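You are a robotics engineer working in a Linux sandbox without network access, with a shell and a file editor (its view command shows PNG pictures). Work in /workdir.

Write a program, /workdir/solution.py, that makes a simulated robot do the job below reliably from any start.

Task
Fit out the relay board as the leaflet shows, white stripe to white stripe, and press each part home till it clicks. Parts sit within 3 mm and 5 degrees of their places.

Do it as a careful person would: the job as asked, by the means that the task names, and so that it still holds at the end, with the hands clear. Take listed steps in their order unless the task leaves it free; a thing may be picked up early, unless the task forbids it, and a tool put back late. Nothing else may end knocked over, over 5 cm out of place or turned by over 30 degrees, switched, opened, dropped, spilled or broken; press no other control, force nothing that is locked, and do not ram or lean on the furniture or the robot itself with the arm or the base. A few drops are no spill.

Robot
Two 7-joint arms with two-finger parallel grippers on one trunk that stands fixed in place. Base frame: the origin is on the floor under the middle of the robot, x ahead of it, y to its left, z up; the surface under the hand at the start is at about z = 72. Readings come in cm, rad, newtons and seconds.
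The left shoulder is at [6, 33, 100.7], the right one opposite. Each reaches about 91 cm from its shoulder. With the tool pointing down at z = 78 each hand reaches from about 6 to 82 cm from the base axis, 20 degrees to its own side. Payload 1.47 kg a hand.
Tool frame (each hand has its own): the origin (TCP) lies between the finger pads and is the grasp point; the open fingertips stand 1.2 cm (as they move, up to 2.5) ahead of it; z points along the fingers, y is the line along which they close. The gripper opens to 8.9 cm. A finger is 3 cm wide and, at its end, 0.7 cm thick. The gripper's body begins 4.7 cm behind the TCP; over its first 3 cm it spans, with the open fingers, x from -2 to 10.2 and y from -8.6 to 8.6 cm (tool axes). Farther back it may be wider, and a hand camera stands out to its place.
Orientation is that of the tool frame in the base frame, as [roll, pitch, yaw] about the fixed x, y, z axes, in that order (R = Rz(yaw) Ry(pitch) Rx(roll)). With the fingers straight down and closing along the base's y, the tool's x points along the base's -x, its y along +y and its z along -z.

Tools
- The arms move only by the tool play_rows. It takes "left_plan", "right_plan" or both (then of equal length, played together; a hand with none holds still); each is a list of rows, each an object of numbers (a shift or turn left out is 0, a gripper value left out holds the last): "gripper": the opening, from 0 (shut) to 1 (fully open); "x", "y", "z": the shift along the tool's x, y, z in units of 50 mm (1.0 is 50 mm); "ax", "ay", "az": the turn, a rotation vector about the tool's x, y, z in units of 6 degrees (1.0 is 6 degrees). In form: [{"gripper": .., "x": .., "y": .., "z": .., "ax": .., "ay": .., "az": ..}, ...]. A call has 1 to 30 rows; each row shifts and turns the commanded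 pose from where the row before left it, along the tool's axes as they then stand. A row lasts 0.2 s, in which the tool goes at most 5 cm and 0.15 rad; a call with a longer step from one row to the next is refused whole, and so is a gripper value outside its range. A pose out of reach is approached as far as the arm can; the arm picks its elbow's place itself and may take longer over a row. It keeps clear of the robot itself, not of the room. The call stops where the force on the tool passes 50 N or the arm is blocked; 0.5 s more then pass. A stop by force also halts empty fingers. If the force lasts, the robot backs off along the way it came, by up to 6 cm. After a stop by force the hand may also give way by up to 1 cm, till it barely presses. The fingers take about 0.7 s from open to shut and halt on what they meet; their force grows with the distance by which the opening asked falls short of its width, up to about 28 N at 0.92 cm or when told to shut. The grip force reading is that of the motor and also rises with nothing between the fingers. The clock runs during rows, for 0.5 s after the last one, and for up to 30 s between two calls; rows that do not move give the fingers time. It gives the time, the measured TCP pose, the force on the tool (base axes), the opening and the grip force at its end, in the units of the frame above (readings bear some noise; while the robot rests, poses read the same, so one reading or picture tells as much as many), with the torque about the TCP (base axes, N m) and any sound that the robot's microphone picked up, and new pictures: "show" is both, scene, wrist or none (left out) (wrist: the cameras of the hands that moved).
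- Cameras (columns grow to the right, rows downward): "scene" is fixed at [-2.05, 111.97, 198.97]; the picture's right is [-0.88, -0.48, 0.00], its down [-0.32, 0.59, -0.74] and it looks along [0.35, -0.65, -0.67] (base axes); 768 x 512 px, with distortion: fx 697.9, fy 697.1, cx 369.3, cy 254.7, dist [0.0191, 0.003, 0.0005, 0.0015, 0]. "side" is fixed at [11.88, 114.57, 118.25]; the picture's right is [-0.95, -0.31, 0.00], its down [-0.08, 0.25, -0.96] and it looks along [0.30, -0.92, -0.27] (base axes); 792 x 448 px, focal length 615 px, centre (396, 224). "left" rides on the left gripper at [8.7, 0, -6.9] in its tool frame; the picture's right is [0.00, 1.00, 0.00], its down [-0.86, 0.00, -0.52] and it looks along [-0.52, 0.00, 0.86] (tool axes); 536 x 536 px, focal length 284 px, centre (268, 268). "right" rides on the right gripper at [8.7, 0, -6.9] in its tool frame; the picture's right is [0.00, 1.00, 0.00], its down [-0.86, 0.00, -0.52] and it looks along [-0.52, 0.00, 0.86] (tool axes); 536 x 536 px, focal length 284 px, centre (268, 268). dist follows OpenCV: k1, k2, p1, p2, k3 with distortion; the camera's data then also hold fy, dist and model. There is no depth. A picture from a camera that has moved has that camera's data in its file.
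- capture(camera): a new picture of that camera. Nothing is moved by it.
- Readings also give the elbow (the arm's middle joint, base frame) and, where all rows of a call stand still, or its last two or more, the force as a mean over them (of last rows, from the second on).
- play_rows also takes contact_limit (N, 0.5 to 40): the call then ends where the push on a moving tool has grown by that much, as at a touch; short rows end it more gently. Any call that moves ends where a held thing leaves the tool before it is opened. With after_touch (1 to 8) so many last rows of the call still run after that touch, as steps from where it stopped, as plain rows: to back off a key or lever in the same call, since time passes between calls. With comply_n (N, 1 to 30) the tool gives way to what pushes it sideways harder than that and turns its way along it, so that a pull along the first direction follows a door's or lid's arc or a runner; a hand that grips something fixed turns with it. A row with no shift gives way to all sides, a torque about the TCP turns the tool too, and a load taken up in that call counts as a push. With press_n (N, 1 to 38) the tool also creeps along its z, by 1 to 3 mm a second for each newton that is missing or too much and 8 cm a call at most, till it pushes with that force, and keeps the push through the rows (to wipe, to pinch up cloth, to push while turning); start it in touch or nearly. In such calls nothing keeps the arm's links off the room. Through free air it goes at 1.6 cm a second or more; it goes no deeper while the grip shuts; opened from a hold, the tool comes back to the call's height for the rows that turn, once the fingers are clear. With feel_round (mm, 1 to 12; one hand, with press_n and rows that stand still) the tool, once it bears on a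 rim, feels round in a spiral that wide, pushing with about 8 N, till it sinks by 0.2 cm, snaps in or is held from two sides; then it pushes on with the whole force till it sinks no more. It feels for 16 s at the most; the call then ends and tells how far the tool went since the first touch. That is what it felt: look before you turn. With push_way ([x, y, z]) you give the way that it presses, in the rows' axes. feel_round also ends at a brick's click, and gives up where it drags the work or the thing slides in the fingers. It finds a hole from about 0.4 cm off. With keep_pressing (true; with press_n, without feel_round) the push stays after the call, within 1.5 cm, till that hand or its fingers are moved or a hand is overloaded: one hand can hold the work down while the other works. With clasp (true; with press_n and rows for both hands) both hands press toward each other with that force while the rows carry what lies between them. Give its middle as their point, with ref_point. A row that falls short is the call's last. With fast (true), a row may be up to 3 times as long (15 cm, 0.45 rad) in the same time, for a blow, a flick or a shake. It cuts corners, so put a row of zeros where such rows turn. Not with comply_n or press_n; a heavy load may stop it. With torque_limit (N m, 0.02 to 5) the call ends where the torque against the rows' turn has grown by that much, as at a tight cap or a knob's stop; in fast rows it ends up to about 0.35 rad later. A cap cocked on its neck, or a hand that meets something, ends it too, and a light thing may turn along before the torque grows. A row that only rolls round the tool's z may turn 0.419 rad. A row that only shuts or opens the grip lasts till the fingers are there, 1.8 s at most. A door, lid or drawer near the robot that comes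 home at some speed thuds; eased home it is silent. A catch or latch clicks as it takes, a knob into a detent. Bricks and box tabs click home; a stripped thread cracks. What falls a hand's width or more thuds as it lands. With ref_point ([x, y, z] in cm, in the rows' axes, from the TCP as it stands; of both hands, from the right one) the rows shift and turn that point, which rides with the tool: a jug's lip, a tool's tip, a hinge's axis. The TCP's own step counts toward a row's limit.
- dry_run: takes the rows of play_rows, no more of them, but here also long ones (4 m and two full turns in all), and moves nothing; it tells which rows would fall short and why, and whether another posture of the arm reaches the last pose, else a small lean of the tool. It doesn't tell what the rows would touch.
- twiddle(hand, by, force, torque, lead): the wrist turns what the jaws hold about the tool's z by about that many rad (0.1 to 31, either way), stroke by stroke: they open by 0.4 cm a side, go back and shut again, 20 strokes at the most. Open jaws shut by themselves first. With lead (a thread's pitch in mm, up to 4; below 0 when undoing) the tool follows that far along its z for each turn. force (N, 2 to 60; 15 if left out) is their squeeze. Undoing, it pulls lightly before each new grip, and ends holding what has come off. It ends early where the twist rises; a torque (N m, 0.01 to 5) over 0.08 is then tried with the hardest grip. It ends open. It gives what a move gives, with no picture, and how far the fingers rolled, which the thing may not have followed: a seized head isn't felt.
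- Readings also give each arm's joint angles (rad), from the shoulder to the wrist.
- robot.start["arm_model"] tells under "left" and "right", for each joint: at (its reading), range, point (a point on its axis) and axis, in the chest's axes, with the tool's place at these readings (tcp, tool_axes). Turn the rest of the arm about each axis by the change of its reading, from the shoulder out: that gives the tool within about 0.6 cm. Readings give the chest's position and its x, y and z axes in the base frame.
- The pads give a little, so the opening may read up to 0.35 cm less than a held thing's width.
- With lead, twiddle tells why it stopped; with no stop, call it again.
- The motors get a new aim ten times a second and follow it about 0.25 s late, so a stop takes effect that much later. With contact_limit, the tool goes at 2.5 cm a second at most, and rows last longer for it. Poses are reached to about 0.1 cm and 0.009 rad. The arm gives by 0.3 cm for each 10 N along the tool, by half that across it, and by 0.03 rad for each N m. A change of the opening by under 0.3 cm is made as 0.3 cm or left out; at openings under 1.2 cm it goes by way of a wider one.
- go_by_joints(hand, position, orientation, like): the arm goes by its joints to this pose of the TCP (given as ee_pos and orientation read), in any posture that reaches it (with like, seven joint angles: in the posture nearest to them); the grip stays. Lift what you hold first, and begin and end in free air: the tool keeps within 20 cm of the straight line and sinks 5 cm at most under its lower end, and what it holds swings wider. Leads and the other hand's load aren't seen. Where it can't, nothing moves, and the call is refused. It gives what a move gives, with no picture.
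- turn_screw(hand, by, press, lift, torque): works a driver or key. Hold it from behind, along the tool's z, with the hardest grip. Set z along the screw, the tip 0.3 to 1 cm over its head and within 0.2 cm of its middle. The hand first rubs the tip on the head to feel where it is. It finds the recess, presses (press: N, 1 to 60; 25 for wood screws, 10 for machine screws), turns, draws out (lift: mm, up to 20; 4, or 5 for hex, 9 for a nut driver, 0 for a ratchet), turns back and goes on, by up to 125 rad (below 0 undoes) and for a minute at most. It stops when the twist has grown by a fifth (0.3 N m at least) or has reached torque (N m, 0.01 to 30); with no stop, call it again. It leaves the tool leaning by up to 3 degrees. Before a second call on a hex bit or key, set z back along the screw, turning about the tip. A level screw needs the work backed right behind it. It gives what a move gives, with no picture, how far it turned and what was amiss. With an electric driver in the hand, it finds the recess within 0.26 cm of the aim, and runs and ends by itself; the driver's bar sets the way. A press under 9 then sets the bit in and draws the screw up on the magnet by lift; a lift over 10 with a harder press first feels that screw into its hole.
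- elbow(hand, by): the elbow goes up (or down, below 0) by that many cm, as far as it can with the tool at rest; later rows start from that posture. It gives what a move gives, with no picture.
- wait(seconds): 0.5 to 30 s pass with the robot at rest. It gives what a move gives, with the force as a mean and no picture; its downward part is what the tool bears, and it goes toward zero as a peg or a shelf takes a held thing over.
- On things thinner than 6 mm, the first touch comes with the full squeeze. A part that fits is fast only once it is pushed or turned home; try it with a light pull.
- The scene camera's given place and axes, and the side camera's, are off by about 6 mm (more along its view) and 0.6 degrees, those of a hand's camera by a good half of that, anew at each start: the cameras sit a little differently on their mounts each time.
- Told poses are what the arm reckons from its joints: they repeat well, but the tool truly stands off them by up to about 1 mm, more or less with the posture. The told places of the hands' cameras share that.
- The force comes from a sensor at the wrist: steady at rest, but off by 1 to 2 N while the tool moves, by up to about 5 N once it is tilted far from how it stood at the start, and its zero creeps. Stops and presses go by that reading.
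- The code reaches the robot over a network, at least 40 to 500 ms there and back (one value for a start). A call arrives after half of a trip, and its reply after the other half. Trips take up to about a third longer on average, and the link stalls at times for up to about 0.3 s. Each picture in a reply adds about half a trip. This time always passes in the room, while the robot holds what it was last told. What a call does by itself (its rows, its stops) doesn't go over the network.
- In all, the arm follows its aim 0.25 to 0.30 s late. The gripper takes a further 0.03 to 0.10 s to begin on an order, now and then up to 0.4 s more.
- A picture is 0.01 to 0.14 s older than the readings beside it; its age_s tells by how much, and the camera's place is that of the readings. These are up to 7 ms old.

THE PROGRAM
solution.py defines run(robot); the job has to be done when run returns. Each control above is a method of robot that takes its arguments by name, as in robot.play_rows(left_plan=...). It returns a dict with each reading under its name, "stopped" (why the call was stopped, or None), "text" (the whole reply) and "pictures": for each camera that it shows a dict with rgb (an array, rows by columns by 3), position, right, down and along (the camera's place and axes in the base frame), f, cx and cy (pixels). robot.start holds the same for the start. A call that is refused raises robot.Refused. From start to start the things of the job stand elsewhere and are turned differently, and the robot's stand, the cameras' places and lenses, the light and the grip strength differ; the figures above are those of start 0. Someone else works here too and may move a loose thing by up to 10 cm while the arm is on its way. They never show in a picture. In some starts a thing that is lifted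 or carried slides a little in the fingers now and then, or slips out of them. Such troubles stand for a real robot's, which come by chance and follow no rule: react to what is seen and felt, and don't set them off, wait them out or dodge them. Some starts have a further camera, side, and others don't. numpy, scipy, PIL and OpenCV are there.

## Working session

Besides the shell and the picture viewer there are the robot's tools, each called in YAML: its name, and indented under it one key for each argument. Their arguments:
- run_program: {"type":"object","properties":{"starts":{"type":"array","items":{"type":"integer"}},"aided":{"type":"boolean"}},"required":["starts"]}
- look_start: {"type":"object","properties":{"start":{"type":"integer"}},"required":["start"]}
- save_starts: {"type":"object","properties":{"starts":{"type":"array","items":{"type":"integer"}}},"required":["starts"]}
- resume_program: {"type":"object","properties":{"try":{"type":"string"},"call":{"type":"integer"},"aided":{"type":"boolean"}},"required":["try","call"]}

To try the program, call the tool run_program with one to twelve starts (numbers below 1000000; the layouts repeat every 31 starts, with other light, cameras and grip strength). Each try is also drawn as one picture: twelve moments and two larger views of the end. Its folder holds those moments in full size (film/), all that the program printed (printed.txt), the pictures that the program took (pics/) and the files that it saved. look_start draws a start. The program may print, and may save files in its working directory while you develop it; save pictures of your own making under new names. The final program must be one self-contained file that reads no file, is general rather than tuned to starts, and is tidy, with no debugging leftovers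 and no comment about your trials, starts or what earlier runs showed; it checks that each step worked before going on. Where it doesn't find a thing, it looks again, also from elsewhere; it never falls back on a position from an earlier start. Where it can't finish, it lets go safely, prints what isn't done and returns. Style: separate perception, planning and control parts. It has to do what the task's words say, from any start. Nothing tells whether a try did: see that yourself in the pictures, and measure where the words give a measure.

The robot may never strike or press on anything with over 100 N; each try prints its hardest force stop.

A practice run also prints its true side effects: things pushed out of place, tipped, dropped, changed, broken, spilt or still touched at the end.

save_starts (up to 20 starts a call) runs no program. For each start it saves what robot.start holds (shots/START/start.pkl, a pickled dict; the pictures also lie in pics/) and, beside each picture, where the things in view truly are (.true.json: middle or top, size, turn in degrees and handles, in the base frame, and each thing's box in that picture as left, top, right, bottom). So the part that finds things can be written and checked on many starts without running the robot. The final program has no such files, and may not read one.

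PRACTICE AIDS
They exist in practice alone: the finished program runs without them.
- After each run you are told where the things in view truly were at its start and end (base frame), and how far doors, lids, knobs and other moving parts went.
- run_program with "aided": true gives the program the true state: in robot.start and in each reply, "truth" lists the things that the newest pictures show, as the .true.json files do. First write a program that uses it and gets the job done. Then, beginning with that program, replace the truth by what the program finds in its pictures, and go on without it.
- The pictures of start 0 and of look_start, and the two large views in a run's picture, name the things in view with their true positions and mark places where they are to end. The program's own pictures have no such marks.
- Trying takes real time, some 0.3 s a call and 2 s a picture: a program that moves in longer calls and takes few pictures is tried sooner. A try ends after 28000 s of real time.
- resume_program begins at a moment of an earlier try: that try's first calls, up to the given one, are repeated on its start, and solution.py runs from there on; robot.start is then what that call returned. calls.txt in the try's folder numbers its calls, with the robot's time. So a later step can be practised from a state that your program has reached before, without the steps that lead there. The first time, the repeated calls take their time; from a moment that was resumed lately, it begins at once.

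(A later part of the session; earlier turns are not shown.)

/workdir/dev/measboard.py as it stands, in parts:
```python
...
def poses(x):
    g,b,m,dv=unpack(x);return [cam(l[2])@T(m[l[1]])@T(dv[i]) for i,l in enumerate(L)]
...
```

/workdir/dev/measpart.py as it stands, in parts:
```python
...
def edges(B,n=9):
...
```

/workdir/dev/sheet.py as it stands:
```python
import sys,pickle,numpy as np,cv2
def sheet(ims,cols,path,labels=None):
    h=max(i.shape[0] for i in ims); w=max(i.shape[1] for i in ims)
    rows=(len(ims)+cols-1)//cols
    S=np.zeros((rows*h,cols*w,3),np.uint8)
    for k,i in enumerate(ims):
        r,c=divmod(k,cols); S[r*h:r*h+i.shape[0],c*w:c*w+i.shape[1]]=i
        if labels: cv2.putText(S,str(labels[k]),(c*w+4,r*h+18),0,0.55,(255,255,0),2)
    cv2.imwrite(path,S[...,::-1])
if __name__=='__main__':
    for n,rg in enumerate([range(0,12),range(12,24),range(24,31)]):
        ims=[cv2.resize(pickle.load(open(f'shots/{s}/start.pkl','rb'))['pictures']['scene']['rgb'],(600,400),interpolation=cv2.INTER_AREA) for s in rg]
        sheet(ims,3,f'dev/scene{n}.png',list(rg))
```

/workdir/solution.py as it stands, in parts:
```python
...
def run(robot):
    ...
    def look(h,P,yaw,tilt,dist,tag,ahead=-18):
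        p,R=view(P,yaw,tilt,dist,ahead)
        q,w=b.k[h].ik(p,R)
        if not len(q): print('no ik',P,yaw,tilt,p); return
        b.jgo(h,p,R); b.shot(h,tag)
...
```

View /workdir/dev/a.png

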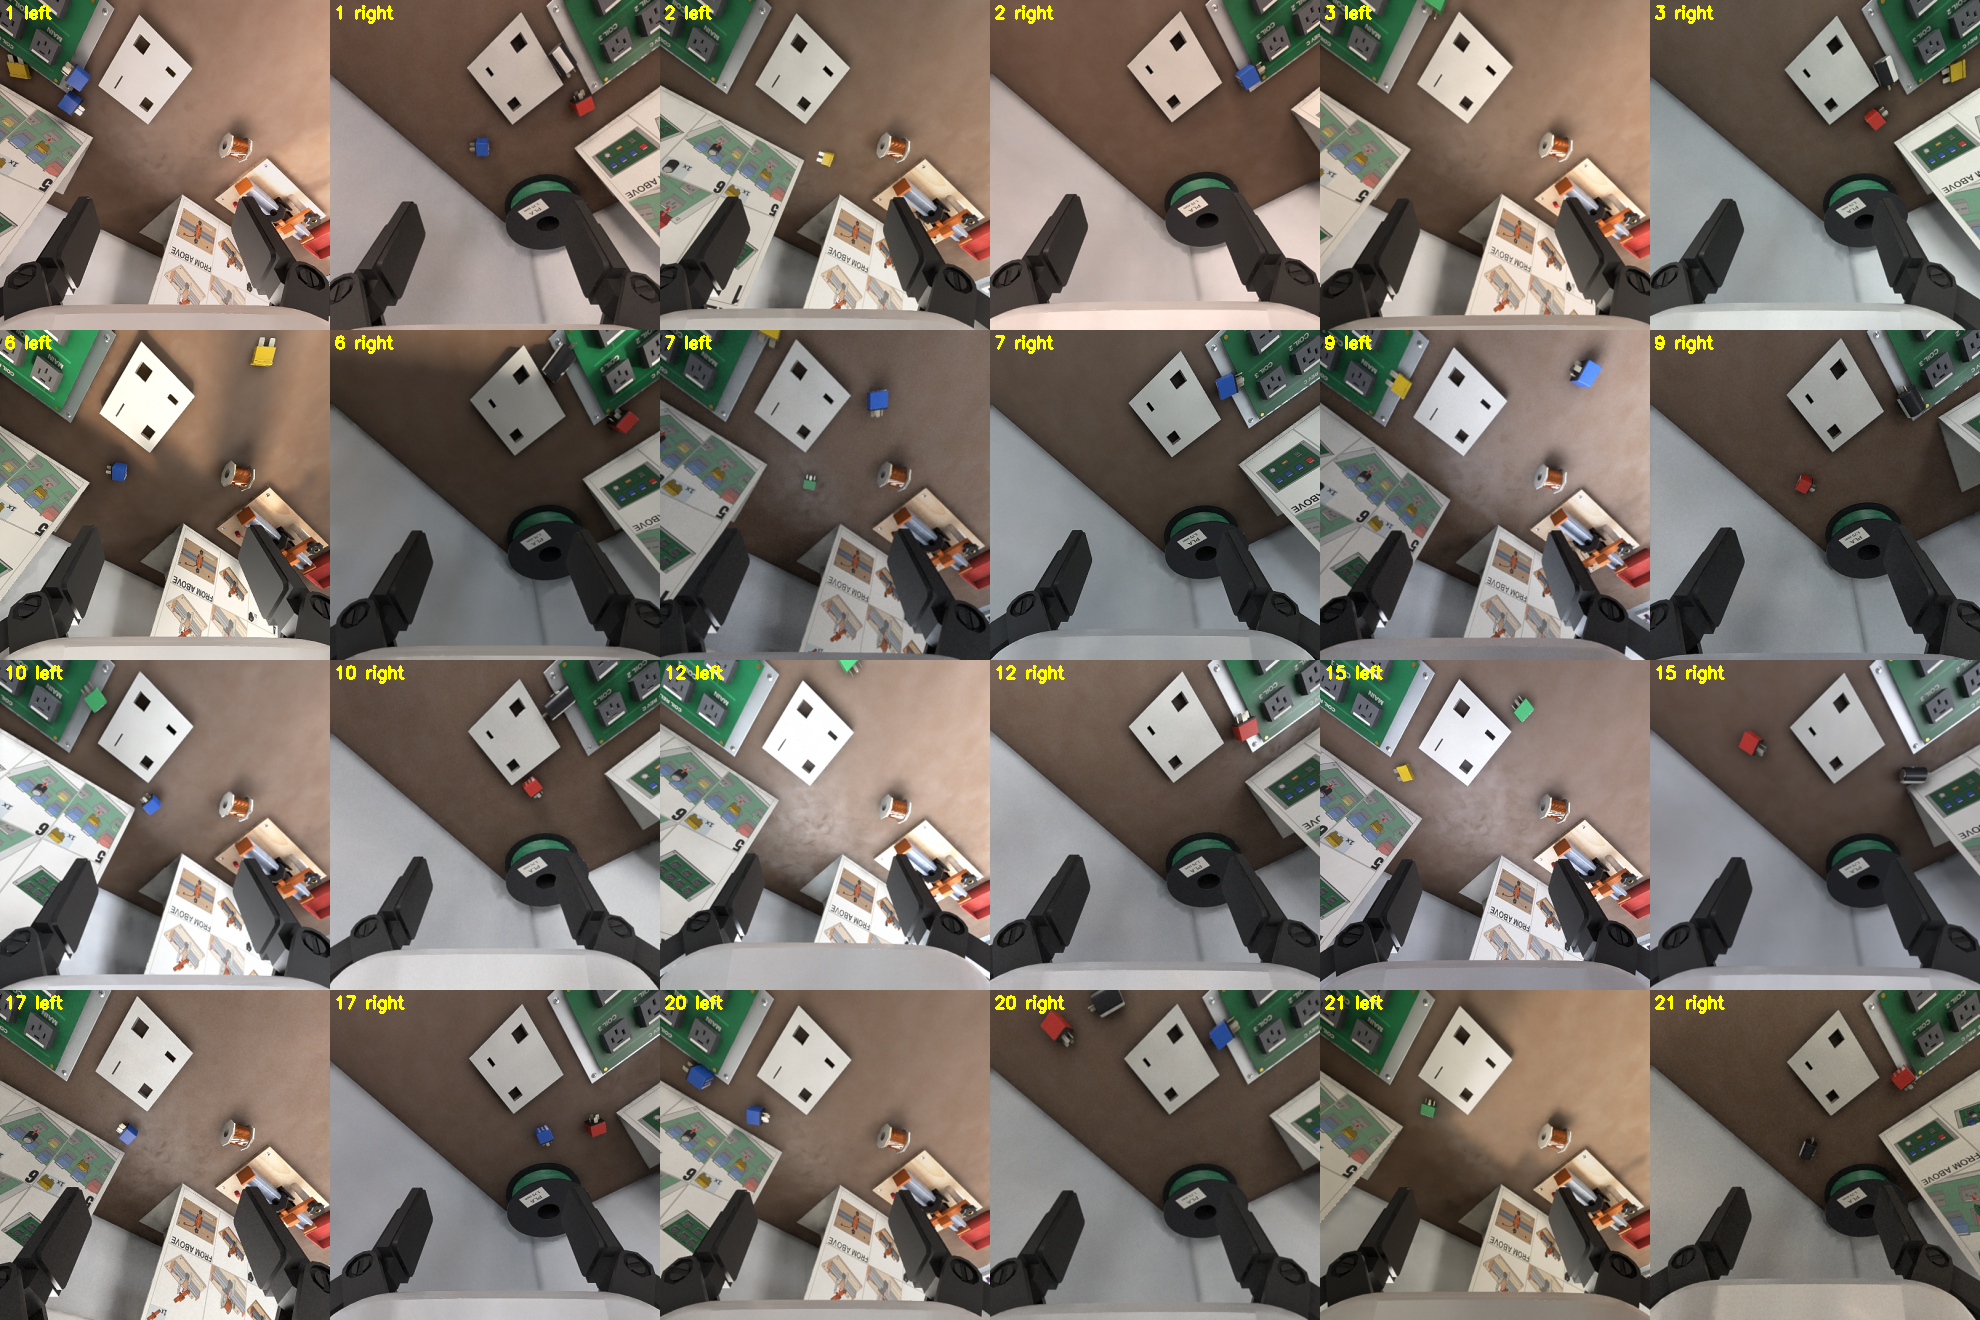

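View /workdir/dev/b.png

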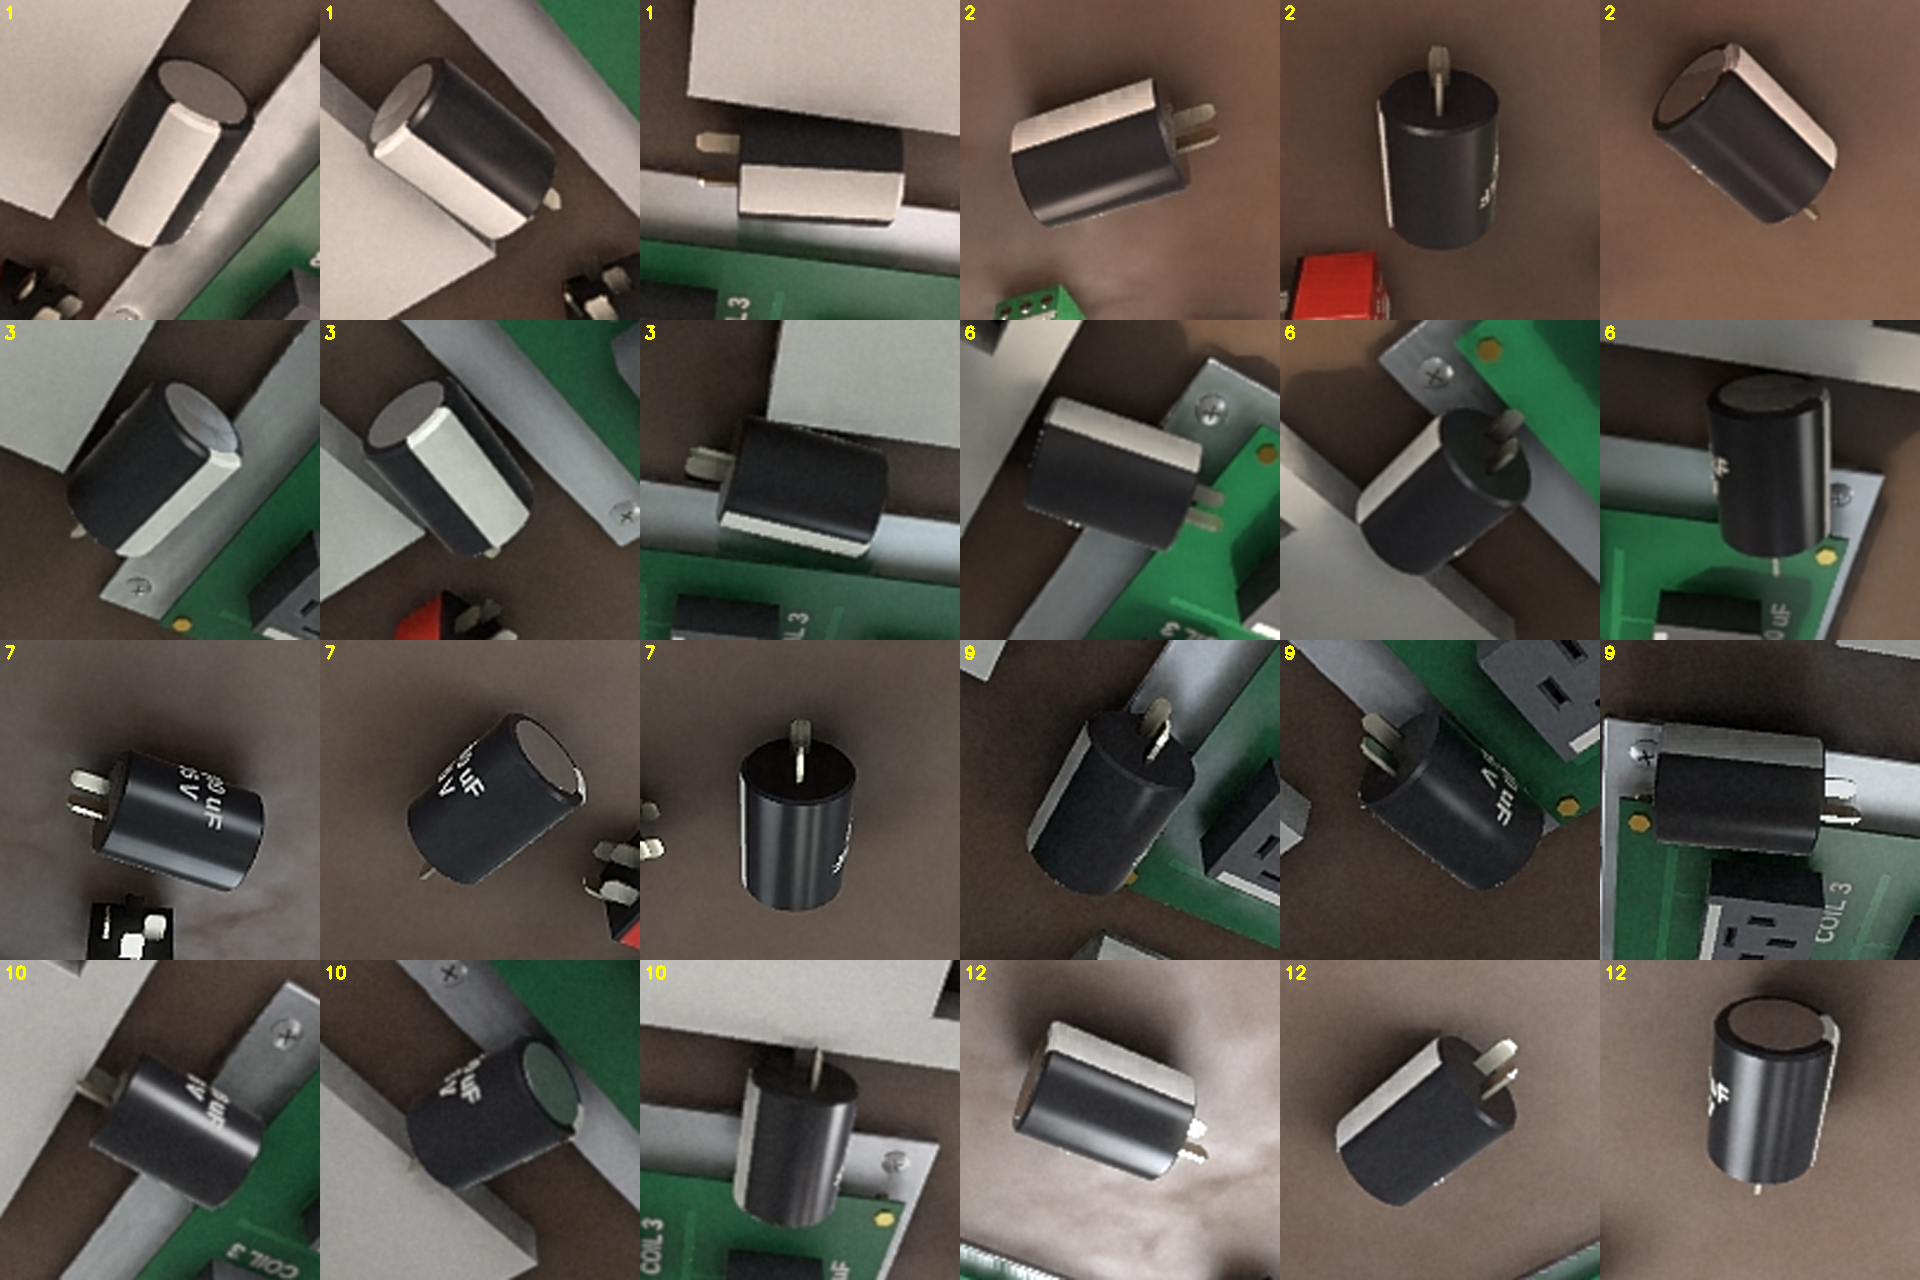

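```bash
mkdir -p /workdir/dev/src; cd /workdir/dev; head -c 600 ../runs/007_start0/calls.txt; echo; cat ../runs/007_start0/pics/004_left.json 2>/dev/null || ls ../runs/007_start0/pics | head -14
cat > src/a_geometry.py <<'E'
"""Fits out the relay board: red relay, three blue relays, terminal block, fuse, capacitor.

The parts lie on their sides. One hand picks a part up by the pin end of its body and passes it
to the other, which takes it by the top, lines it up with its socket in the wrist camera and
presses it home. Lengths are in cm, forces in N, poses are 4 x 4 matrices.
"""
import itertools
from collections import namedtuple

import cv2
import numpy as np
from scipy import ndimage
from scipy.optimize import least_squares
from scipy.spatial import cKDTree
from scipy.spatial.transform import Rotation

# ======================================================================================
# Geometry
# ======================================================================================

X, Y, Z = np.eye(3)
SIGNS = np.array(list(itertools.product((-1.0, 1.0), repeat=3)))
Box = namedtuple("Box", "pose half paint")


def unit(v):
    return v / np.maximum(np.linalg.norm(v, axis=-1, keepdims=True), 1e-9)


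def frame(rotation=np.eye(3), position=(0, 0, 0)):
    pose = np.zeros(np.shape(rotation)[:-2] + (4, 4))
    pose[..., :3, :3], pose[..., :3, 3], pose[..., 3, 3] = rotation, position, 1
    return pose


def shift(*position):
    return frame(position=np.ravel(position))


def turn(axis, degrees):
    return frame(Rotation.from_rotvec(np.multiply.outer(np.radians(degrees), axis)).as_matrix())


def twist(vector):
    """The pose for a shift and a rotation vector, given as six numbers."""
    return frame(Rotation.from_rotvec(vector[..., 3:]).as_matrix(), vector[..., :3])


def untwist(pose):
    turned = Rotation.from_matrix(pose[..., :3, :3]).as_rotvec()
    return np.concatenate([pose[..., :3, 3], turned], -1)


def inverse(pose):
    back = np.swapaxes(pose[..., :3, :3], -1, -2)
    return frame(back, -(back @ pose[..., :3, 3:])[..., 0])


def carry(pose, points):
    """Points given in a pose's frame, in the outer frame. Several poses give several sets."""
    origin = pose[..., :3, 3] if pose.ndim == 2 else pose[..., None, :3, 3]
    return points @ np.swapaxes(pose[..., :3, :3], -1, -2) + origin


def apart(a, b):
    """Distance and angle in degrees between two poses."""
    step = untwist(inverse(a) @ b)
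    return np.linalg.norm(step[:3]), np.degrees(np.linalg.norm(step[3:]))


def between(a, b, share):
    return a @ twist(share * untwist(inverse(a) @ b))


def span(x, y, z, paint=None):
    """The box between the given limits."""
    limits = np.array([x, y, z], float)
    return Box(shift(limits.mean(1)), np.abs(limits[:, 1] - limits[:, 0]) / 2, paint)


def placed(pose, boxes, grow=0.0):
    return [Box(pose @ b.pose, b.half + grow, b.paint) for b in boxes]


def box_distance(box, points):
    """Signed distance of points from a box."""
    beyond = np.abs(carry(inverse(box.pose), points)) - box.half
    return np.linalg.norm(np.maximum(beyond, 0), axis=-1) + np.minimum(beyond.max(-1), 0)


def box_skin(box, pitch):
    """Points all over a box's surface."""
    axes = [np.linspace(-1, 1, int(np.ceil(2 * h / pitch)) + 1) for h in box.half]
    grid = np.stack(np.meshgrid(*axes), -1).reshape(-1, 3)
    return carry(box.pose, grid[np.abs(grid).max(1) == 1] * box.half)


def hidden(points, eye, boxes):
    """Which points have a box between them and the eye."""
    blocked = np.zeros(points.shape[:-1], bool)
    for box in boxes:
        back = inverse(box.pose)
        start = carry(back, points)
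        ray = carry(back, eye) - start + 1e-9
        a, b = (-box.half - start) / ray, (box.half - start) / ray
        enter, leave = np.minimum(a, b).max(-1), np.maximum(a, b).min(-1)
        blocked = blocked | ((enter < leave) & (leave > 0) & (enter < 1))
    return blocked


def stripes(start, end, pitch=0.25, inset=0.1):
    """Rows of (point, direction) along a straight edge."""
    start, end = np.array(start, float), np.array(end, float)
    count = max(1, round(np.linalg.norm(end - start) / pitch))
    share = inset + (1 - 2 * inset) * (np.arange(count)[:, None] + 0.5) / count
    return np.c_[start + share * (end - start), np.tile(unit(end - start), (count, 1))]


def rectangle(x, y, z, pitch=0.25, inset=0.1):
    """The edges of a level rectangle, counter-clockwise."""
    corners = [(x[1], y[1], z), (x[0], y[1], z), (x[0], y[0], z), (x[1], y[0], z)]
    return np.concatenate([stripes(corners[i - 1], corners[i], pitch, inset) for i in range(4)])

E
cat > build.py <<'E'
import glob,sys
src=''.join(open(f).read().rstrip('\n')+'\n\n\n' for f in sorted(glob.glob('/workdir/dev/src/*.py'))).rstrip('\n')+'\n'
open('/workdir/dev/sol.py','w').write(src)
if len(sys.argv)>1:
    hook='' if sys.argv[1]=='final' else '\n\n'+open('/workdir/dev/hook.py').read()
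    open('/workdir/solution.py','w').write(src+hook)
E
python - <<'E'
import pickle,numpy as np
L=pickle.load(open('/workdir/runs/008_start1/log.pkl','rb'))
p=L[3][2];print({k:v for k,v in p.items() if k!='rgb'},p['rgb'].dtype);print(L[3][3]['left_ee_pos'],L[3][3]['left_orientation'],L[3][3].keys())
E
```

```text
1 1.9 s go_by_joints
2 7.7 s go_by_joints
3 9.2 s play_rows
4 9.6 s capture
5 12.8 s play_rows
6 14.3 s play_rows
7 14.8 s capture
8 16.3 s play_rows
9 19.0 s go_by_joints
10 25.9 s go_by_joints
11 27.4 s play_rows
12 27.8 s capture
13 28.6 s capture
14 31.8 s play_rows
15 32.2 s capture
16 32.8 s capture
17 34.4 s play_rows
18 36.0 s play_rows
19 36.4 s capture
20 37.0 s capture
21 38.5 s play_rows
22 38.9 s capture
23 41.8 s go_by_joints
24 48.1 s go_by_joints
25 49.4 s play_rows
26 49.8 s capture
27 52.1 s play_rows
28 52.5 s capture
29 61.2 s play_rows
30 61.6 s capture
31 63.1 s play_rows
000_left.json
000_left.png
000_right.json
000_right.png
000_scene.json
000_scene.png
000_side.json
000_side.png
005_left.json
005_left.png
009_left.json
009_left.png
016_right.json
016_right.png
{'position': array([ 53.74,  21.58, 107.19]), 'right': array([-0.6412,  0.7674,  0.0024]), 'down': array([0.659 , 0.5489, 0.5141]), 'along': array([ 0.3933,  0.3312, -0.8577]), 'f': 284.1, 'cx': 268.0, 'cy': 268.0, 'age_s': 0.094} uint8
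[60.38, 27.21, 100.26] [3.14, -0.004, -2.445] dict_keys(['stopped', 'text', 't', 'left_ee_pos', 'left_orientation', 'left_contact_force', 'left_ft_torque', 'left_width', 'left_gripper_force', 'left_joint angles', 'left_elbow', 'right_ee_pos', 'right_orientation', 'right_contact_force', 'right_ft_torque', 'right_width', 'right_gripper_force', 'right_joint angles', 'right_elbow', 'chest position', 'chest axes', 'truth'])
```

```bash
cd /workdir/dev; sed -i 's/def stripes(/def segment(/; s/\[stripes(corners/[segment(corners/' src/a_geometry.py
cat > src/b_models.py <<'E'
# ======================================================================================
# What the things look like
# ======================================================================================

HANDS = ("left", "right")
OTHER = {"left": "right", "right": "left"}
TABLE_GUESS = 72.0
FULL_OPEN = 8.88
PAD_HALF = 1.5

# The board's frame lies level with the socket tops; x points to the sockets' white stripes.
SOCKET_HEIGHT = 2.65
SOCKET_HALF = 1.654
PCB_LEVEL = -1.55
SOCKETS = {"MAIN": (3.3, 8.1), "COIL 1": (3.3, 2.7), "COIL 2": (3.3, -2.7), "COIL 3": (3.3, -8.1),
           "24 V IN": (-3.3, 6.8), "FUSE": (-3.3, 0.0), "4700 uF": (-3.3, -6.8)}
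LEAFLET_ORDER = [("red relay", "MAIN"), ("blue relay", "COIL 1"), ("blue relay", "COIL 2"),
                 ("blue relay", "COIL 3"), ("terminal block", "24 V IN"), ("fuse", "FUSE"),
                 ("capacitor", "4700 uF")]
PCB_X, PCB_Y = (-7.25, 7.75), (-11.5, 11.5)
BOARD = [span((-7.7, 8.3), (-13.5, 13.5), (-SOCKET_HEIGHT, -2.25), "grey"),
         span(PCB_X, PCB_Y, (PCB_LEVEL - 0.16, PCB_LEVEL), "pcb")]
BOARD += [span((x - SOCKET_HALF, x + SOCKET_HALF), (y - SOCKET_HALF, y + SOCKET_HALF),
               (PCB_LEVEL, 0), "socket") for x, y in SOCKETS.values()]
HOLDER = span((-6.25, 6.25), (-5.5, 5.5), (-1.6, 0), "grey")
BLADE_LENGTH = 1.1


def board_outline():
    """Rows of (point, direction, sign); the sign is 1 where the left side is the brighter."""
    rows = [(rectangle(PCB_X, PCB_Y, PCB_LEVEL, 1.2), 0)]
    for name, (x, y) in SOCKETS.items():
        across = (y - SOCKET_HALF, y + SOCKET_HALF)
        rows.append((rectangle((x - SOCKET_HALF, x + SOCKET_HALF), across, 0, 0.6), 0))
        if name != "FUSE":
            rows.append((rectangle((x + 1.26, x + 1.632), (y - 1.318, y + 1.318), 0.01, 0.45), 1))
    return np.concatenate([np.c_[edge, np.full(len(edge), sign)] for edge, sign in rows])


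BOARD_OUTLINE = board_outline()


def fingertip(width):
    """How far the fingertips stand ahead of the TCP at this opening."""
    return np.sqrt(5.5 ** 2 - (width / 2 - 0.8935) ** 2) - 3.004


def finger_boxes(width):
    tip, inner, boxes = fingertip(width), width / 2, []
    for half, y, z in ((PAD_HALF, (inner, inner + 0.7), (tip - 3.7, tip)),
                       (0.9, (inner + 0.7, inner + 1.4), (tip - 3.7, tip - 0.75)),
                       (1.5, (inner + 0.4, inner + 2.2), (tip - 5.0, tip - 3.7)),
                       (1.7, (inner + 0.2, inner + 3.6), (tip - 6.4, tip - 5.0)),
                       (1.9, (inner * 0.7, max(6.4, inner + 4.1)), (-9.0, tip - 6.4))):
        boxes += [span((-half, half), np.multiply(side, y), z, "hand") for side in (1, -1)]
    return boxes


HAND_BODY = [span((-2.0, 2.0), (-5.2, 5.2), (-7.0, -4.7), "hand"),
             span((-3.75, 3.75), (-5.2, 5.2), (-15.0, -7.0), "hand"),
             span((-6.0, -3.75), (-1.8, 1.8), (-15.0, -8.3), "hand")]
HAND_CAMERA = span((3.75, 11.2), (-2.4, 2.4), (-11.0, -4.7), "hand")


def hand_boxes(width):
    return finger_boxes(width) + HAND_BODY + [HAND_CAMERA]

E
cat > src/c_vision.py <<'E'
# ======================================================================================
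# Perception: pictures and edge fitting
# ======================================================================================


class Camera:
    """A wrist camera: the correction of its told place, and its colour balance."""

    def __init__(self):
        self.mount = np.eye(4)
        self.gains = np.ones(3, np.float32)


class View:
    """One wrist picture, with the hands as they stood when it was taken."""

    def __init__(self, hand, camera, picture, tools, widths):
        self.hand, self.camera, self.raw, self.tools = hand, camera, picture["rgb"], tools
        axes = np.c_[picture["right"], picture["down"], picture["along"]]
        self.told = frame(Rotation.from_matrix(axes).as_matrix(), picture["position"])
        self.focal = picture["f"]
        self.centre = np.array([picture["cx"], picture["cy"]]) - 0.5
        self.size = np.array(self.raw.shape[1::-1])
        other = OTHER[hand]
        self.own_boxes = placed(tools[hand], finger_boxes(widths[hand]) + HAND_BODY)
        self.other_boxes = placed(tools[other], hand_boxes(widths[other]))
        self.maps = {}

    @property
    def pose(self):
        return self.told @ self.camera.mount

    @property
    def eye(self):
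        return self.pose[:3, 3]

    def pixels(self, seen):
        """Where points given in the camera's frame fall in the picture."""
        return self.centre + self.focal * seen[..., :2] / np.maximum(seen[..., 2:], 0.3)

    def project(self, points):
        return self.pixels(carry(inverse(self.pose), points))

    def inside(self, pixels, margin=3):
        return ((pixels >= margin) & (pixels < self.size - margin)).all(-1)

    def paint(self, canvas, boxes, value):
        for box in boxes:
            seen = carry(inverse(self.pose), box_skin(box, 6.0))
            corners = self.pixels(seen[seen[:, 2] > 0.5])
            if len(corners) > 2:
                hull = cv2.convexHull(np.clip(corners * 8, -3e4, 3e4).astype(np.int32))
                cv2.fillConvexPoly(canvas, hull, value, shift=3)
        return canvas

    def open_pixels(self):
        """Mask of the pixels that no hand covers."""
        covered = np.zeros(self.raw.shape[:2], np.uint8)
        self.paint(covered, placed(np.eye(4), self.own_boxes + self.other_boxes, 0.1), 1)
        return covered == 0


def lookup(image, pixels, smooth=cv2.INTER_LINEAR):
    """An image's values at the given pixels; zero outside."""
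    flat = pixels.reshape(len(pixels), -1, 2).astype(np.float32)
    return cv2.remap(image, flat, None, smooth).reshape(pixels.shape[:-1] + image.shape[2:])


def find_edges(view, pixels, along, sign, reach):
    """Offset and strength of the best edge across each given bit of outline."""
    across = np.c_[along[:, 1], -along[:, 0]]
    steps = np.arange(-reach - 1.5, reach + 1.51, 0.25)
    line = pixels[:, None] + steps[:, None] * across[:, None]
    image = view.raw.astype(np.float32)
    profile = sum(lookup(image, line + k * along[:, None], cv2.INTER_CUBIC) for k in (-1, 0, 1)) / 3
    slope = 4 * ndimage.gaussian_filter1d(profile, 2.5, axis=1, order=1)
    height = np.where(sign[:, None] == 0, np.linalg.norm(slope, axis=2),
                      np.maximum(0, slope.sum(2) / 1.73 * sign[:, None]))
    middle, steps = height[:, 1:-1], steps[1:-1]
    peak = (middle > height[:, :-2]) & (middle >= height[:, 2:]) & (np.abs(steps) <= reach)
    merit = np.where(peak, np.sqrt(middle) * np.exp(-(steps / reach) ** 2), 0)
    best, rows = merit.argmax(1), np.arange(len(pixels))
    a, b, c = (height[rows, best + k] for k in range(3))
    offset = steps[best] + 0.125 * (a - c) / np.minimum(a - 2 * b + c, -1e-6)
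    contrast = b / (3.0 + 0.04 * profile[rows, best + 1].mean(1))
    return across, offset, np.where(merit.max(1) > 0, np.clip(contrast - 0.5, 0, 1), 0)


def edge_equations(view, pose, outline, reach):
    """For each bit of outline in view: its change with the pose, its offset and its weight."""
    seen_from = inverse(view.pose) @ pose
    seen = carry(seen_from, outline[:, :3])
    pixels = view.pixels(seen)
    along = view.pixels(seen + 0.01 * outline[:, 3:6] @ seen_from[:3, :3].T) - pixels
    usable = view.inside(pixels, reach + 3) & (seen[:, 2] > 2)
    usable &= np.linalg.norm(along, axis=1) * seen[:, 2] > 0.002 * view.focal
    if not usable.any():
        return np.zeros((0, 6)), np.zeros((0, 2)), np.zeros(0), np.zeros(0)
    outline, seen, pixels, along = outline[usable], seen[usable], pixels[usable], unit(along[usable])
    across, offset, weight = find_edges(view, pixels, along, outline[:, 6], reach)
    ray = np.c_[across, -(across * seen[:, :2]).sum(1) / seen[:, 2]] * view.focal / seen[:, 2:]
    push = ray @ seen_from[:3, :3]
    change = np.c_[push, np.cross(outline[:, :3], push)]
    return change, across * view.focal / seen[:, 2:], offset, weight


Fit = namedtuple("Fit", "pose information support")


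def fit_edges(pose, views, outline_of, reaches, leeway, play=0.04):
    """Moves a model till its outline lies on the pictures' edges.

    outline_of(view, pose) gives the bits in sight. leeway is how far the pose may be off, as six
    numbers; play is how far each picture's told place may be. support is the share of the
    outline that ends on an edge.
    """
    first, slips = pose, np.zeros(2 * len(views))
    prior = 1 / np.r_[leeway, np.full(len(slips), play if len(views) > 1 else 1e-4)] ** 2
    for reach in reaches:
        blocks = []
        for i, view in enumerate(views):
            change, slide, offset, weight = edge_equations(view, pose, outline_of(view, pose), reach)
            spread = np.zeros((len(offset), len(slips)))
            spread[:, 2 * i:2 * i + 2] = slide
            blocks.append(np.c_[change, spread, offset, weight])
        table = np.concatenate(blocks)
        change, offset, weight = table[:, :-2], table[:, -2], table[:, -1]
        gone = np.r_[untwist(inverse(first) @ pose), np.zeros(len(slips))]
        step = np.r_[np.zeros(6), slips]
        for scale in np.geomspace(reach, max(0.4, reach / 4), 4):
            trust = weight / (1 + ((offset - change @ step) / scale) ** 2) ** 2 / 0.7 ** 2
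            information = change.T @ (change * trust[:, None]) + np.diag(prior)
            step = np.linalg.solve(information, change.T @ (trust * offset) - prior * gone)
        pose, slips = pose @ twist(step[:6]), step[6:]
    hits = weight * np.exp(-((offset - change @ step) / 0.9) ** 2)
    return Fit(pose, information[:6, :6], hits.sum() / max(len(hits), 20))


def ground_grid(x, y, z, pitch):
    axes = np.meshgrid(np.arange(*x, pitch), np.arange(*y, pitch), indexing="ij")
    return np.stack(np.broadcast_arrays(*axes, z), -1)


# ======================================================================================
# Perception: the board, and the cameras' true places
# ======================================================================================


def fit_board(view, pose, reaches, cover=()):
    """The board's pose as one picture shows it."""
    def outline_of(view, pose):
        boxes = placed(pose, BOARD[2:], -0.02)
        boxes += placed(np.eye(4), view.own_boxes + view.other_boxes + list(cover), 0.15)
        return BOARD_OUTLINE[~hidden(carry(pose, BOARD_OUTLINE[:, :3]), view.eye, boxes)]

    leeway = [1, 1, 1, 0.02, 0.02, 0.05]
    return fit_edges(pose, [view], outline_of, reaches, leeway)


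def board_pattern():
    """Points of the board with how green and how bright each one should look."""
    flat = ground_grid((-9.0, 9.6), (-13.5, 13.6), PCB_LEVEL, 0.9).reshape(-1, 3)
    off_socket = np.min([box_distance(b, flat) for b in BOARD[2:]], 0) > 0.6
    on_pcb = box_distance(BOARD[1], flat) < 0.01
    rows = [np.c_[flat, 2.0 * on_pcb - 1, 0 * on_pcb][off_socket]]
    for name, (x, y) in SOCKETS.items():
        for dx, dy in itertools.product((-1.446, -0.7, 0.6, 1.446), (-1.1, -0.4, 0.4, 1.1)):
            bright = 3 * np.sign(dx) if abs(dx) > 1 and name != "FUSE" else 0
            rows.append([[x + dx, y + dy, 0, -2, bright]])
    return np.concatenate(rows)


def match_board(view, guesses, spread, rng):
    """The best level pose of the board near the guesses, and how well it matches, up to 1."""
    red, green, blue = np.moveaxis(view.raw.astype(np.float32) + 8, 2, 0)
    is_open = view.open_pixels()
    greenness = np.clip(8 * (green / np.maximum(1.12 * red, 0.95 * blue) - 1), -1, 1) * is_open
    brightness = np.clip(red / cv2.GaussianBlur(red, (0, 0), 6) - 1, -1, 1) * is_open
    cues = cv2.GaussianBlur(np.dstack([greenness, brightness]), (0, 0), 1.5)
    pattern = board_pattern()
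    poses = guesses
    for scale in (1, 0.6, 0.35, 0.2, 0.1, 0.05):
        moves = rng.normal(size=(500, 6)) * scale * np.array(spread)
        poses = np.concatenate([poses, poses[rng.integers(len(poses), size=500)] @ twist(moves)])
        seen = lookup(cues, view.project(carry(poses, pattern[:, :3])))
        score = (seen * pattern[:, 3:]).sum((1, 2)) / np.abs(pattern[:, 3:]).sum()
        poses = poses[np.argsort(-score)[:12]]
    return poses[0], score.max()


def find_board(view, rng):
    """The board's pose from one picture, or None."""
    pitch = 0.5
    grid = ground_grid((30, 95), (-60, 60), TABLE_GUESS + SOCKET_HEIGHT + PCB_LEVEL, pitch)
    red, green, blue = np.moveaxis(view.raw.astype(np.float32) + 8, 2, 0)
    is_green = (green > 1.25 * red) & (green > blue) & view.open_pixels()
    share = ndimage.uniform_filter(lookup(is_green.astype(np.float32), view.project(grid)), 32)
    x, y, _ = grid[np.unravel_index(share.argmax(), share.shape)]
    guesses = shift(x, y, TABLE_GUESS + SOCKET_HEIGHT) @ turn(Z, np.arange(0, 360, 90))
    tries = [match_board(view, guess[None], [1.5, 2.5, 0.2, 0, 0, 0.25], rng) for guess in guesses]
    pose, match = max(tries, key=lambda found: found[1])
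    fit = fit_board(view, pose, (4, 3, 2, 1.5))
    return fit.pose if match > 0.3 and fit.support > 0.5 else None


def calibrate(sightings, cameras):
    """Sets both cameras' mounts so that all sightings of the board agree; returns its pose.

    A sighting is a view with the board's pose in the camera's frame and that pose's information.
    """
    view, seen, _ = sightings[0]
    start = untwist(view.pose @ seen)
    weights = []
    for view, seen, information in sightings:
        lever = np.eye(6)
        lever[:3, 3:] = np.cross(np.eye(3), inverse(seen)[:3, 3]).T * -1
        arm_error = lever @ np.diag([0.04] * 3 + [0.001] * 3) ** 2 @ lever.T
        weights.append(np.linalg.cholesky(np.linalg.inv(np.linalg.inv(information) + arm_error)).T)

    def unpack(x):
        return shift(x[:3]) @ turn(Z, np.degrees(x[3])), dict(zip(HANDS, twist(x[4:].reshape(2, 6))))

    def misfit(x):
        board, mounts = unpack(x)
        rows = [weight @ untwist(inverse(view.told @ mounts[view.hand] @ seen) @ board)
                for (view, seen, _), weight in zip(sightings, weights)]
        level = (x[2] - SOCKET_HEIGHT - TABLE_GUESS) / 0.3
        return np.r_[np.ravel(rows), x[4:] / np.tile([0.4] * 3 + [0.007] * 3, 2), level]

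    x = least_squares(misfit, np.r_[start[:3], start[5], np.zeros(12)], loss="soft_l1", f_scale=2).x
    board, mounts = unpack(x)
    for hand in HANDS:
        cameras[hand].mount = mounts[hand]
    return board

E
cat > off.py <<'E'
import pickle,sys,time,numpy as np,cv2
sys.path.insert(0,'/workdir/dev')
import subprocess; subprocess.run([sys.executable,'/workdir/dev/build.py'])
from sol import *
import sol
from sheet import sheet
np.set_printoptions(precision=2,suppress=True,linewidth=170)
STARTS=[1,2,3,6,7,9,10,12,15,17,20,21]
def tools(st): return {h:frame(Rotation.from_euler('xyz',st[h+'_orientation']).as_matrix(),st[h+'_ee_pos']) for h in HANDS}
def load(path):
    L=pickle.load(open(path,'rb'));cams={h:Camera() for h in HANDS};V=[]
    for tag,h,p,st in L:
        v=View(h,cams[h],p,tools(st),{k:st[k+'_width'] for k in HANDS});v.tag=tag;v.truth=st.get('truth',[]);V.append(v)
    return V,cams
def dots(im,uv,col=(255,0,0),k=1,r=1.0):
    for u in uv: cv2.circle(im,tuple((((u+.5)*k-.5)*16).astype(int)),int(16*r),col,-1,cv2.LINE_AA,4)
E
cat > t2.py <<'E'
from off import *
rng=np.random.default_rng(0);out={}
for s in STARTS:
    V,cams=load(f'/workdir/runs/008_start{s}/log.pkl');t=time.time();S=[];f=''
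    for v in V:
        if v.tag=='cap': continue
        b=find_board(v,rng);f+=v.tag[:2]+('+' if b is not None else '-')+' '
        if b is not None and v.tag=='board':
            F=fit_board(v,b,(2,1.5));S.append((v,inverse(v.pose)@F.pose,F.information));f+='%.2f '%F.support
    B=calibrate(S,cams);print(s,f,'%.1fs'%(time.time()-t))
    print('  ',B[:3,3],'%.2f'%np.degrees(untwist(B)[5]),[untwist(c.mount)*[1,1,1,57.3,57.3,57.3] for c in cams.values()],'res',np.array([apart(v.pose@p,B)[0] for v,p,_ in S]))
    out[s]=(B,{h:c.mount for h,c in cams.items()})
pickle.dump(out,open('cal.pkl','wb'))
V,_=load('/workdir/runs/007_start0/log.pkl');ims=[]
for i in(0,2,4,8,9,12):
    im=V[i].raw.copy();m=V[i].open_pixels();e=m!=ndimage.binary_erosion(m,border_value=1);im[e]=(255,0,255);ims.append(im)
sheet(ims,3,'a.png')
E
python t2.py
```

```text
1 st+ st- su+ su- su+ bo- bo- bo+ 0.91 bo+ 0.87 su+ su- su- su+ bo- bo+ 0.86 bo+ 0.78 bo+ 0.87 su+  7.8s
   [61.16 -1.93 74.62] -0.03 [array([ 0.01,  0.2 ,  0.17,  0.19, -0.32,  0.12]), array([ 0.07, -0.04,  0.54,  0.37,  0.18,  0.13])] res [0.1  0.11 0.06 0.06 0.06]
2 st+ st- su+ su- su+ bo- bo- bo- bo+ 0.89 su+ su+ su- su+ bo- bo+ 0.88 bo+ 0.88 bo+ 0.86 su+  7.6s
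   [66.28 -1.87 74.69] -0.02 [array([ 0.48,  0.17,  0.2 ,  0.32, -0.03, -0.1 ]), array([-0.  ,  0.37,  0.11,  0.03,  0.3 ,  0.32])] res [0.   0.01 0.02 0.02]
3 st+ st+ su+ su- su+ bo- bo+ 0.81 bo+ 0.86 bo+ 0.87 su+ su+ su- su+ bo- bo+ 0.87 bo+ 0.84 bo+ 0.88 su+  7.6s
   [61.16 -2.05 74.65] -0.26 [array([-0.16,  0.17,  0.41,  0.26,  0.17,  0.42]), array([ 0.56, -0.04, -0.25,  0.1 , -0.14,  0.24])] res [0.02 0.04 0.03 0.03 0.06 0.04]
6 st+ st+ su+ su- su+ bo+ 0.91 bo+ 0.88 bo+ 0.87 su+ su+ su- su+ bo- bo+ 0.87 bo+ 0.88 bo+ 0.89 su+  7.2s
   [ 61.24 -12.    74.67] 0.22 [array([-0.38,  0.23,  0.33,  0.03, -0.19, -0.09]), array([-0.27,  0.03,  0.21,  0.35, -0.13, -0.02])] res [0.07 0.06 0.07 0.05 0.09 0.05]
7 st+ st+ su+ su- su+ bo- bo+ 0.88 bo+ 0.87 su+ su+ su- su+ bo- bo+ 0.90 bo+ 0.91 bo+ 0.86 su+  7.4s
   [ 61.23 -17.09  74.69] -0.22 [array([ 0.47,  0.15,  0.56, -0.03, -0.24, -0.11]), array([ 0.03, -0.26, -0.54,  0.08,  0.14, -0.01])] res [0.02 0.04 0.01 0.02 0.02]
9 st- st- su+ su- su+ bo- bo+ 0.86 bo+ 0.89 bo+ 0.89 su+ su- su- su+ bo- bo+ 0.87 bo+ 0.90 bo+ 0.85 su+  7.6s
   [66.24 -2.01 74.74] -0.40 [array([ 0.54, -0.08, -0.17,  0.15, -0.02,  0.52]), array([ 0.15,  0.28,  0.66,  0.22, -0.53,  0.68])] res [0.04 0.1  0.04 0.04 0.14 0.06]
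10 st+ st+ su+ su- su+ bo- bo- bo- bo+ 0.86 su+ su+ su- su+ bo- bo+ 0.86 bo+ 0.83 bo+ 0.88 su+  8.2s
   [61.07 -7.   74.48] -0.06 [array([-0.15,  0.13,  0.48,  0.42, -0.1 , -0.  ]), array([ 0.12, -0.07, -0.78,  0.08, -0.08,  0.05])] res [0.01 0.02 0.02 0.02]
12 st- st- su+ su- su+ bo- bo- bo- bo+ 0.90 su+ su- su- su+ bo- bo+ 0.91 bo+ 0.90 bo+ 0.87 su+  8.1s
   [66.13 -1.97 74.48] 0.02 [array([ 0.01,  0.27, -0.57,  0.26, -0.26, -0.03]), array([-0.07,  0.21,  0.28,  0.28, -0.1 ,  0.1 ])] res [0.01 0.03 0.03 0.04]
15 st+ st- su+ su- su+ bo- bo+ 0.89 bo+ 0.88 bo+ 0.89 su+ su- su- su+ bo- bo+ 0.87 bo+ 0.87 bo+ 0.87 su+  7.7s
   [66.21 -2.01 74.84] -0.18 [array([ 0.01,  0.05, -0.56,  0.26, -0.03,  0.32]), array([-0.15,  0.17, -0.14,  0.05, -0.32, -0.14])] res [0.05 0.07 0.02 0.04 0.06 0.05]
17 st+ st- su+ su- su+ bo- bo+ 0.89 bo+ 0.87 bo+ 0.86 su+ su- su- su+ bo- bo+ 0.91 bo+ 0.89 bo+ 0.88 su+  8.6s
   [61.09 -1.93 74.54] -0.27 [array([ 0.18,  0.28,  1.06,  0.01, -0.28,  0.69]), array([-0.12,  0.07, -0.11,  0.49, -0.13,  0.46])] res [0.02 0.03 0.03 0.06 0.07 0.03]
20 st+ st- su+ su- su+ bo- bo+ 0.88 bo+ 0.90 su+ su- su- su+ bo- bo+ 0.84 bo+ 0.85 bo+ 0.87 su+  8.2s
   [ 61.22 -12.13  74.81] -0.29 [array([ 0.21, -0.02, -0.14,  0.3 , -0.04, -0.05]), array([ 0.3 ,  0.05, -0.08,  0.15,  0.15,  0.21])] res [0.1  0.12 0.07 0.06 0.05]
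21 st+ st- su+ su- su+ bo- bo+ 0.89 bo+ 0.89 su+ su+ su- su+ bo- bo+ 0.86 bo+ 0.88 bo+ 0.89 su+  7.2s
   [66.22 -7.05 74.5 ] -0.14 [array([ 0.15,  0.  , -0.02,  0.14, -0.2 ,  0.02]), array([ 0.23, -0.08, -0.87,  0.11, -0.14,  0.3 ])] res [0.06 0.05 0.03 0.06 0.03]
```

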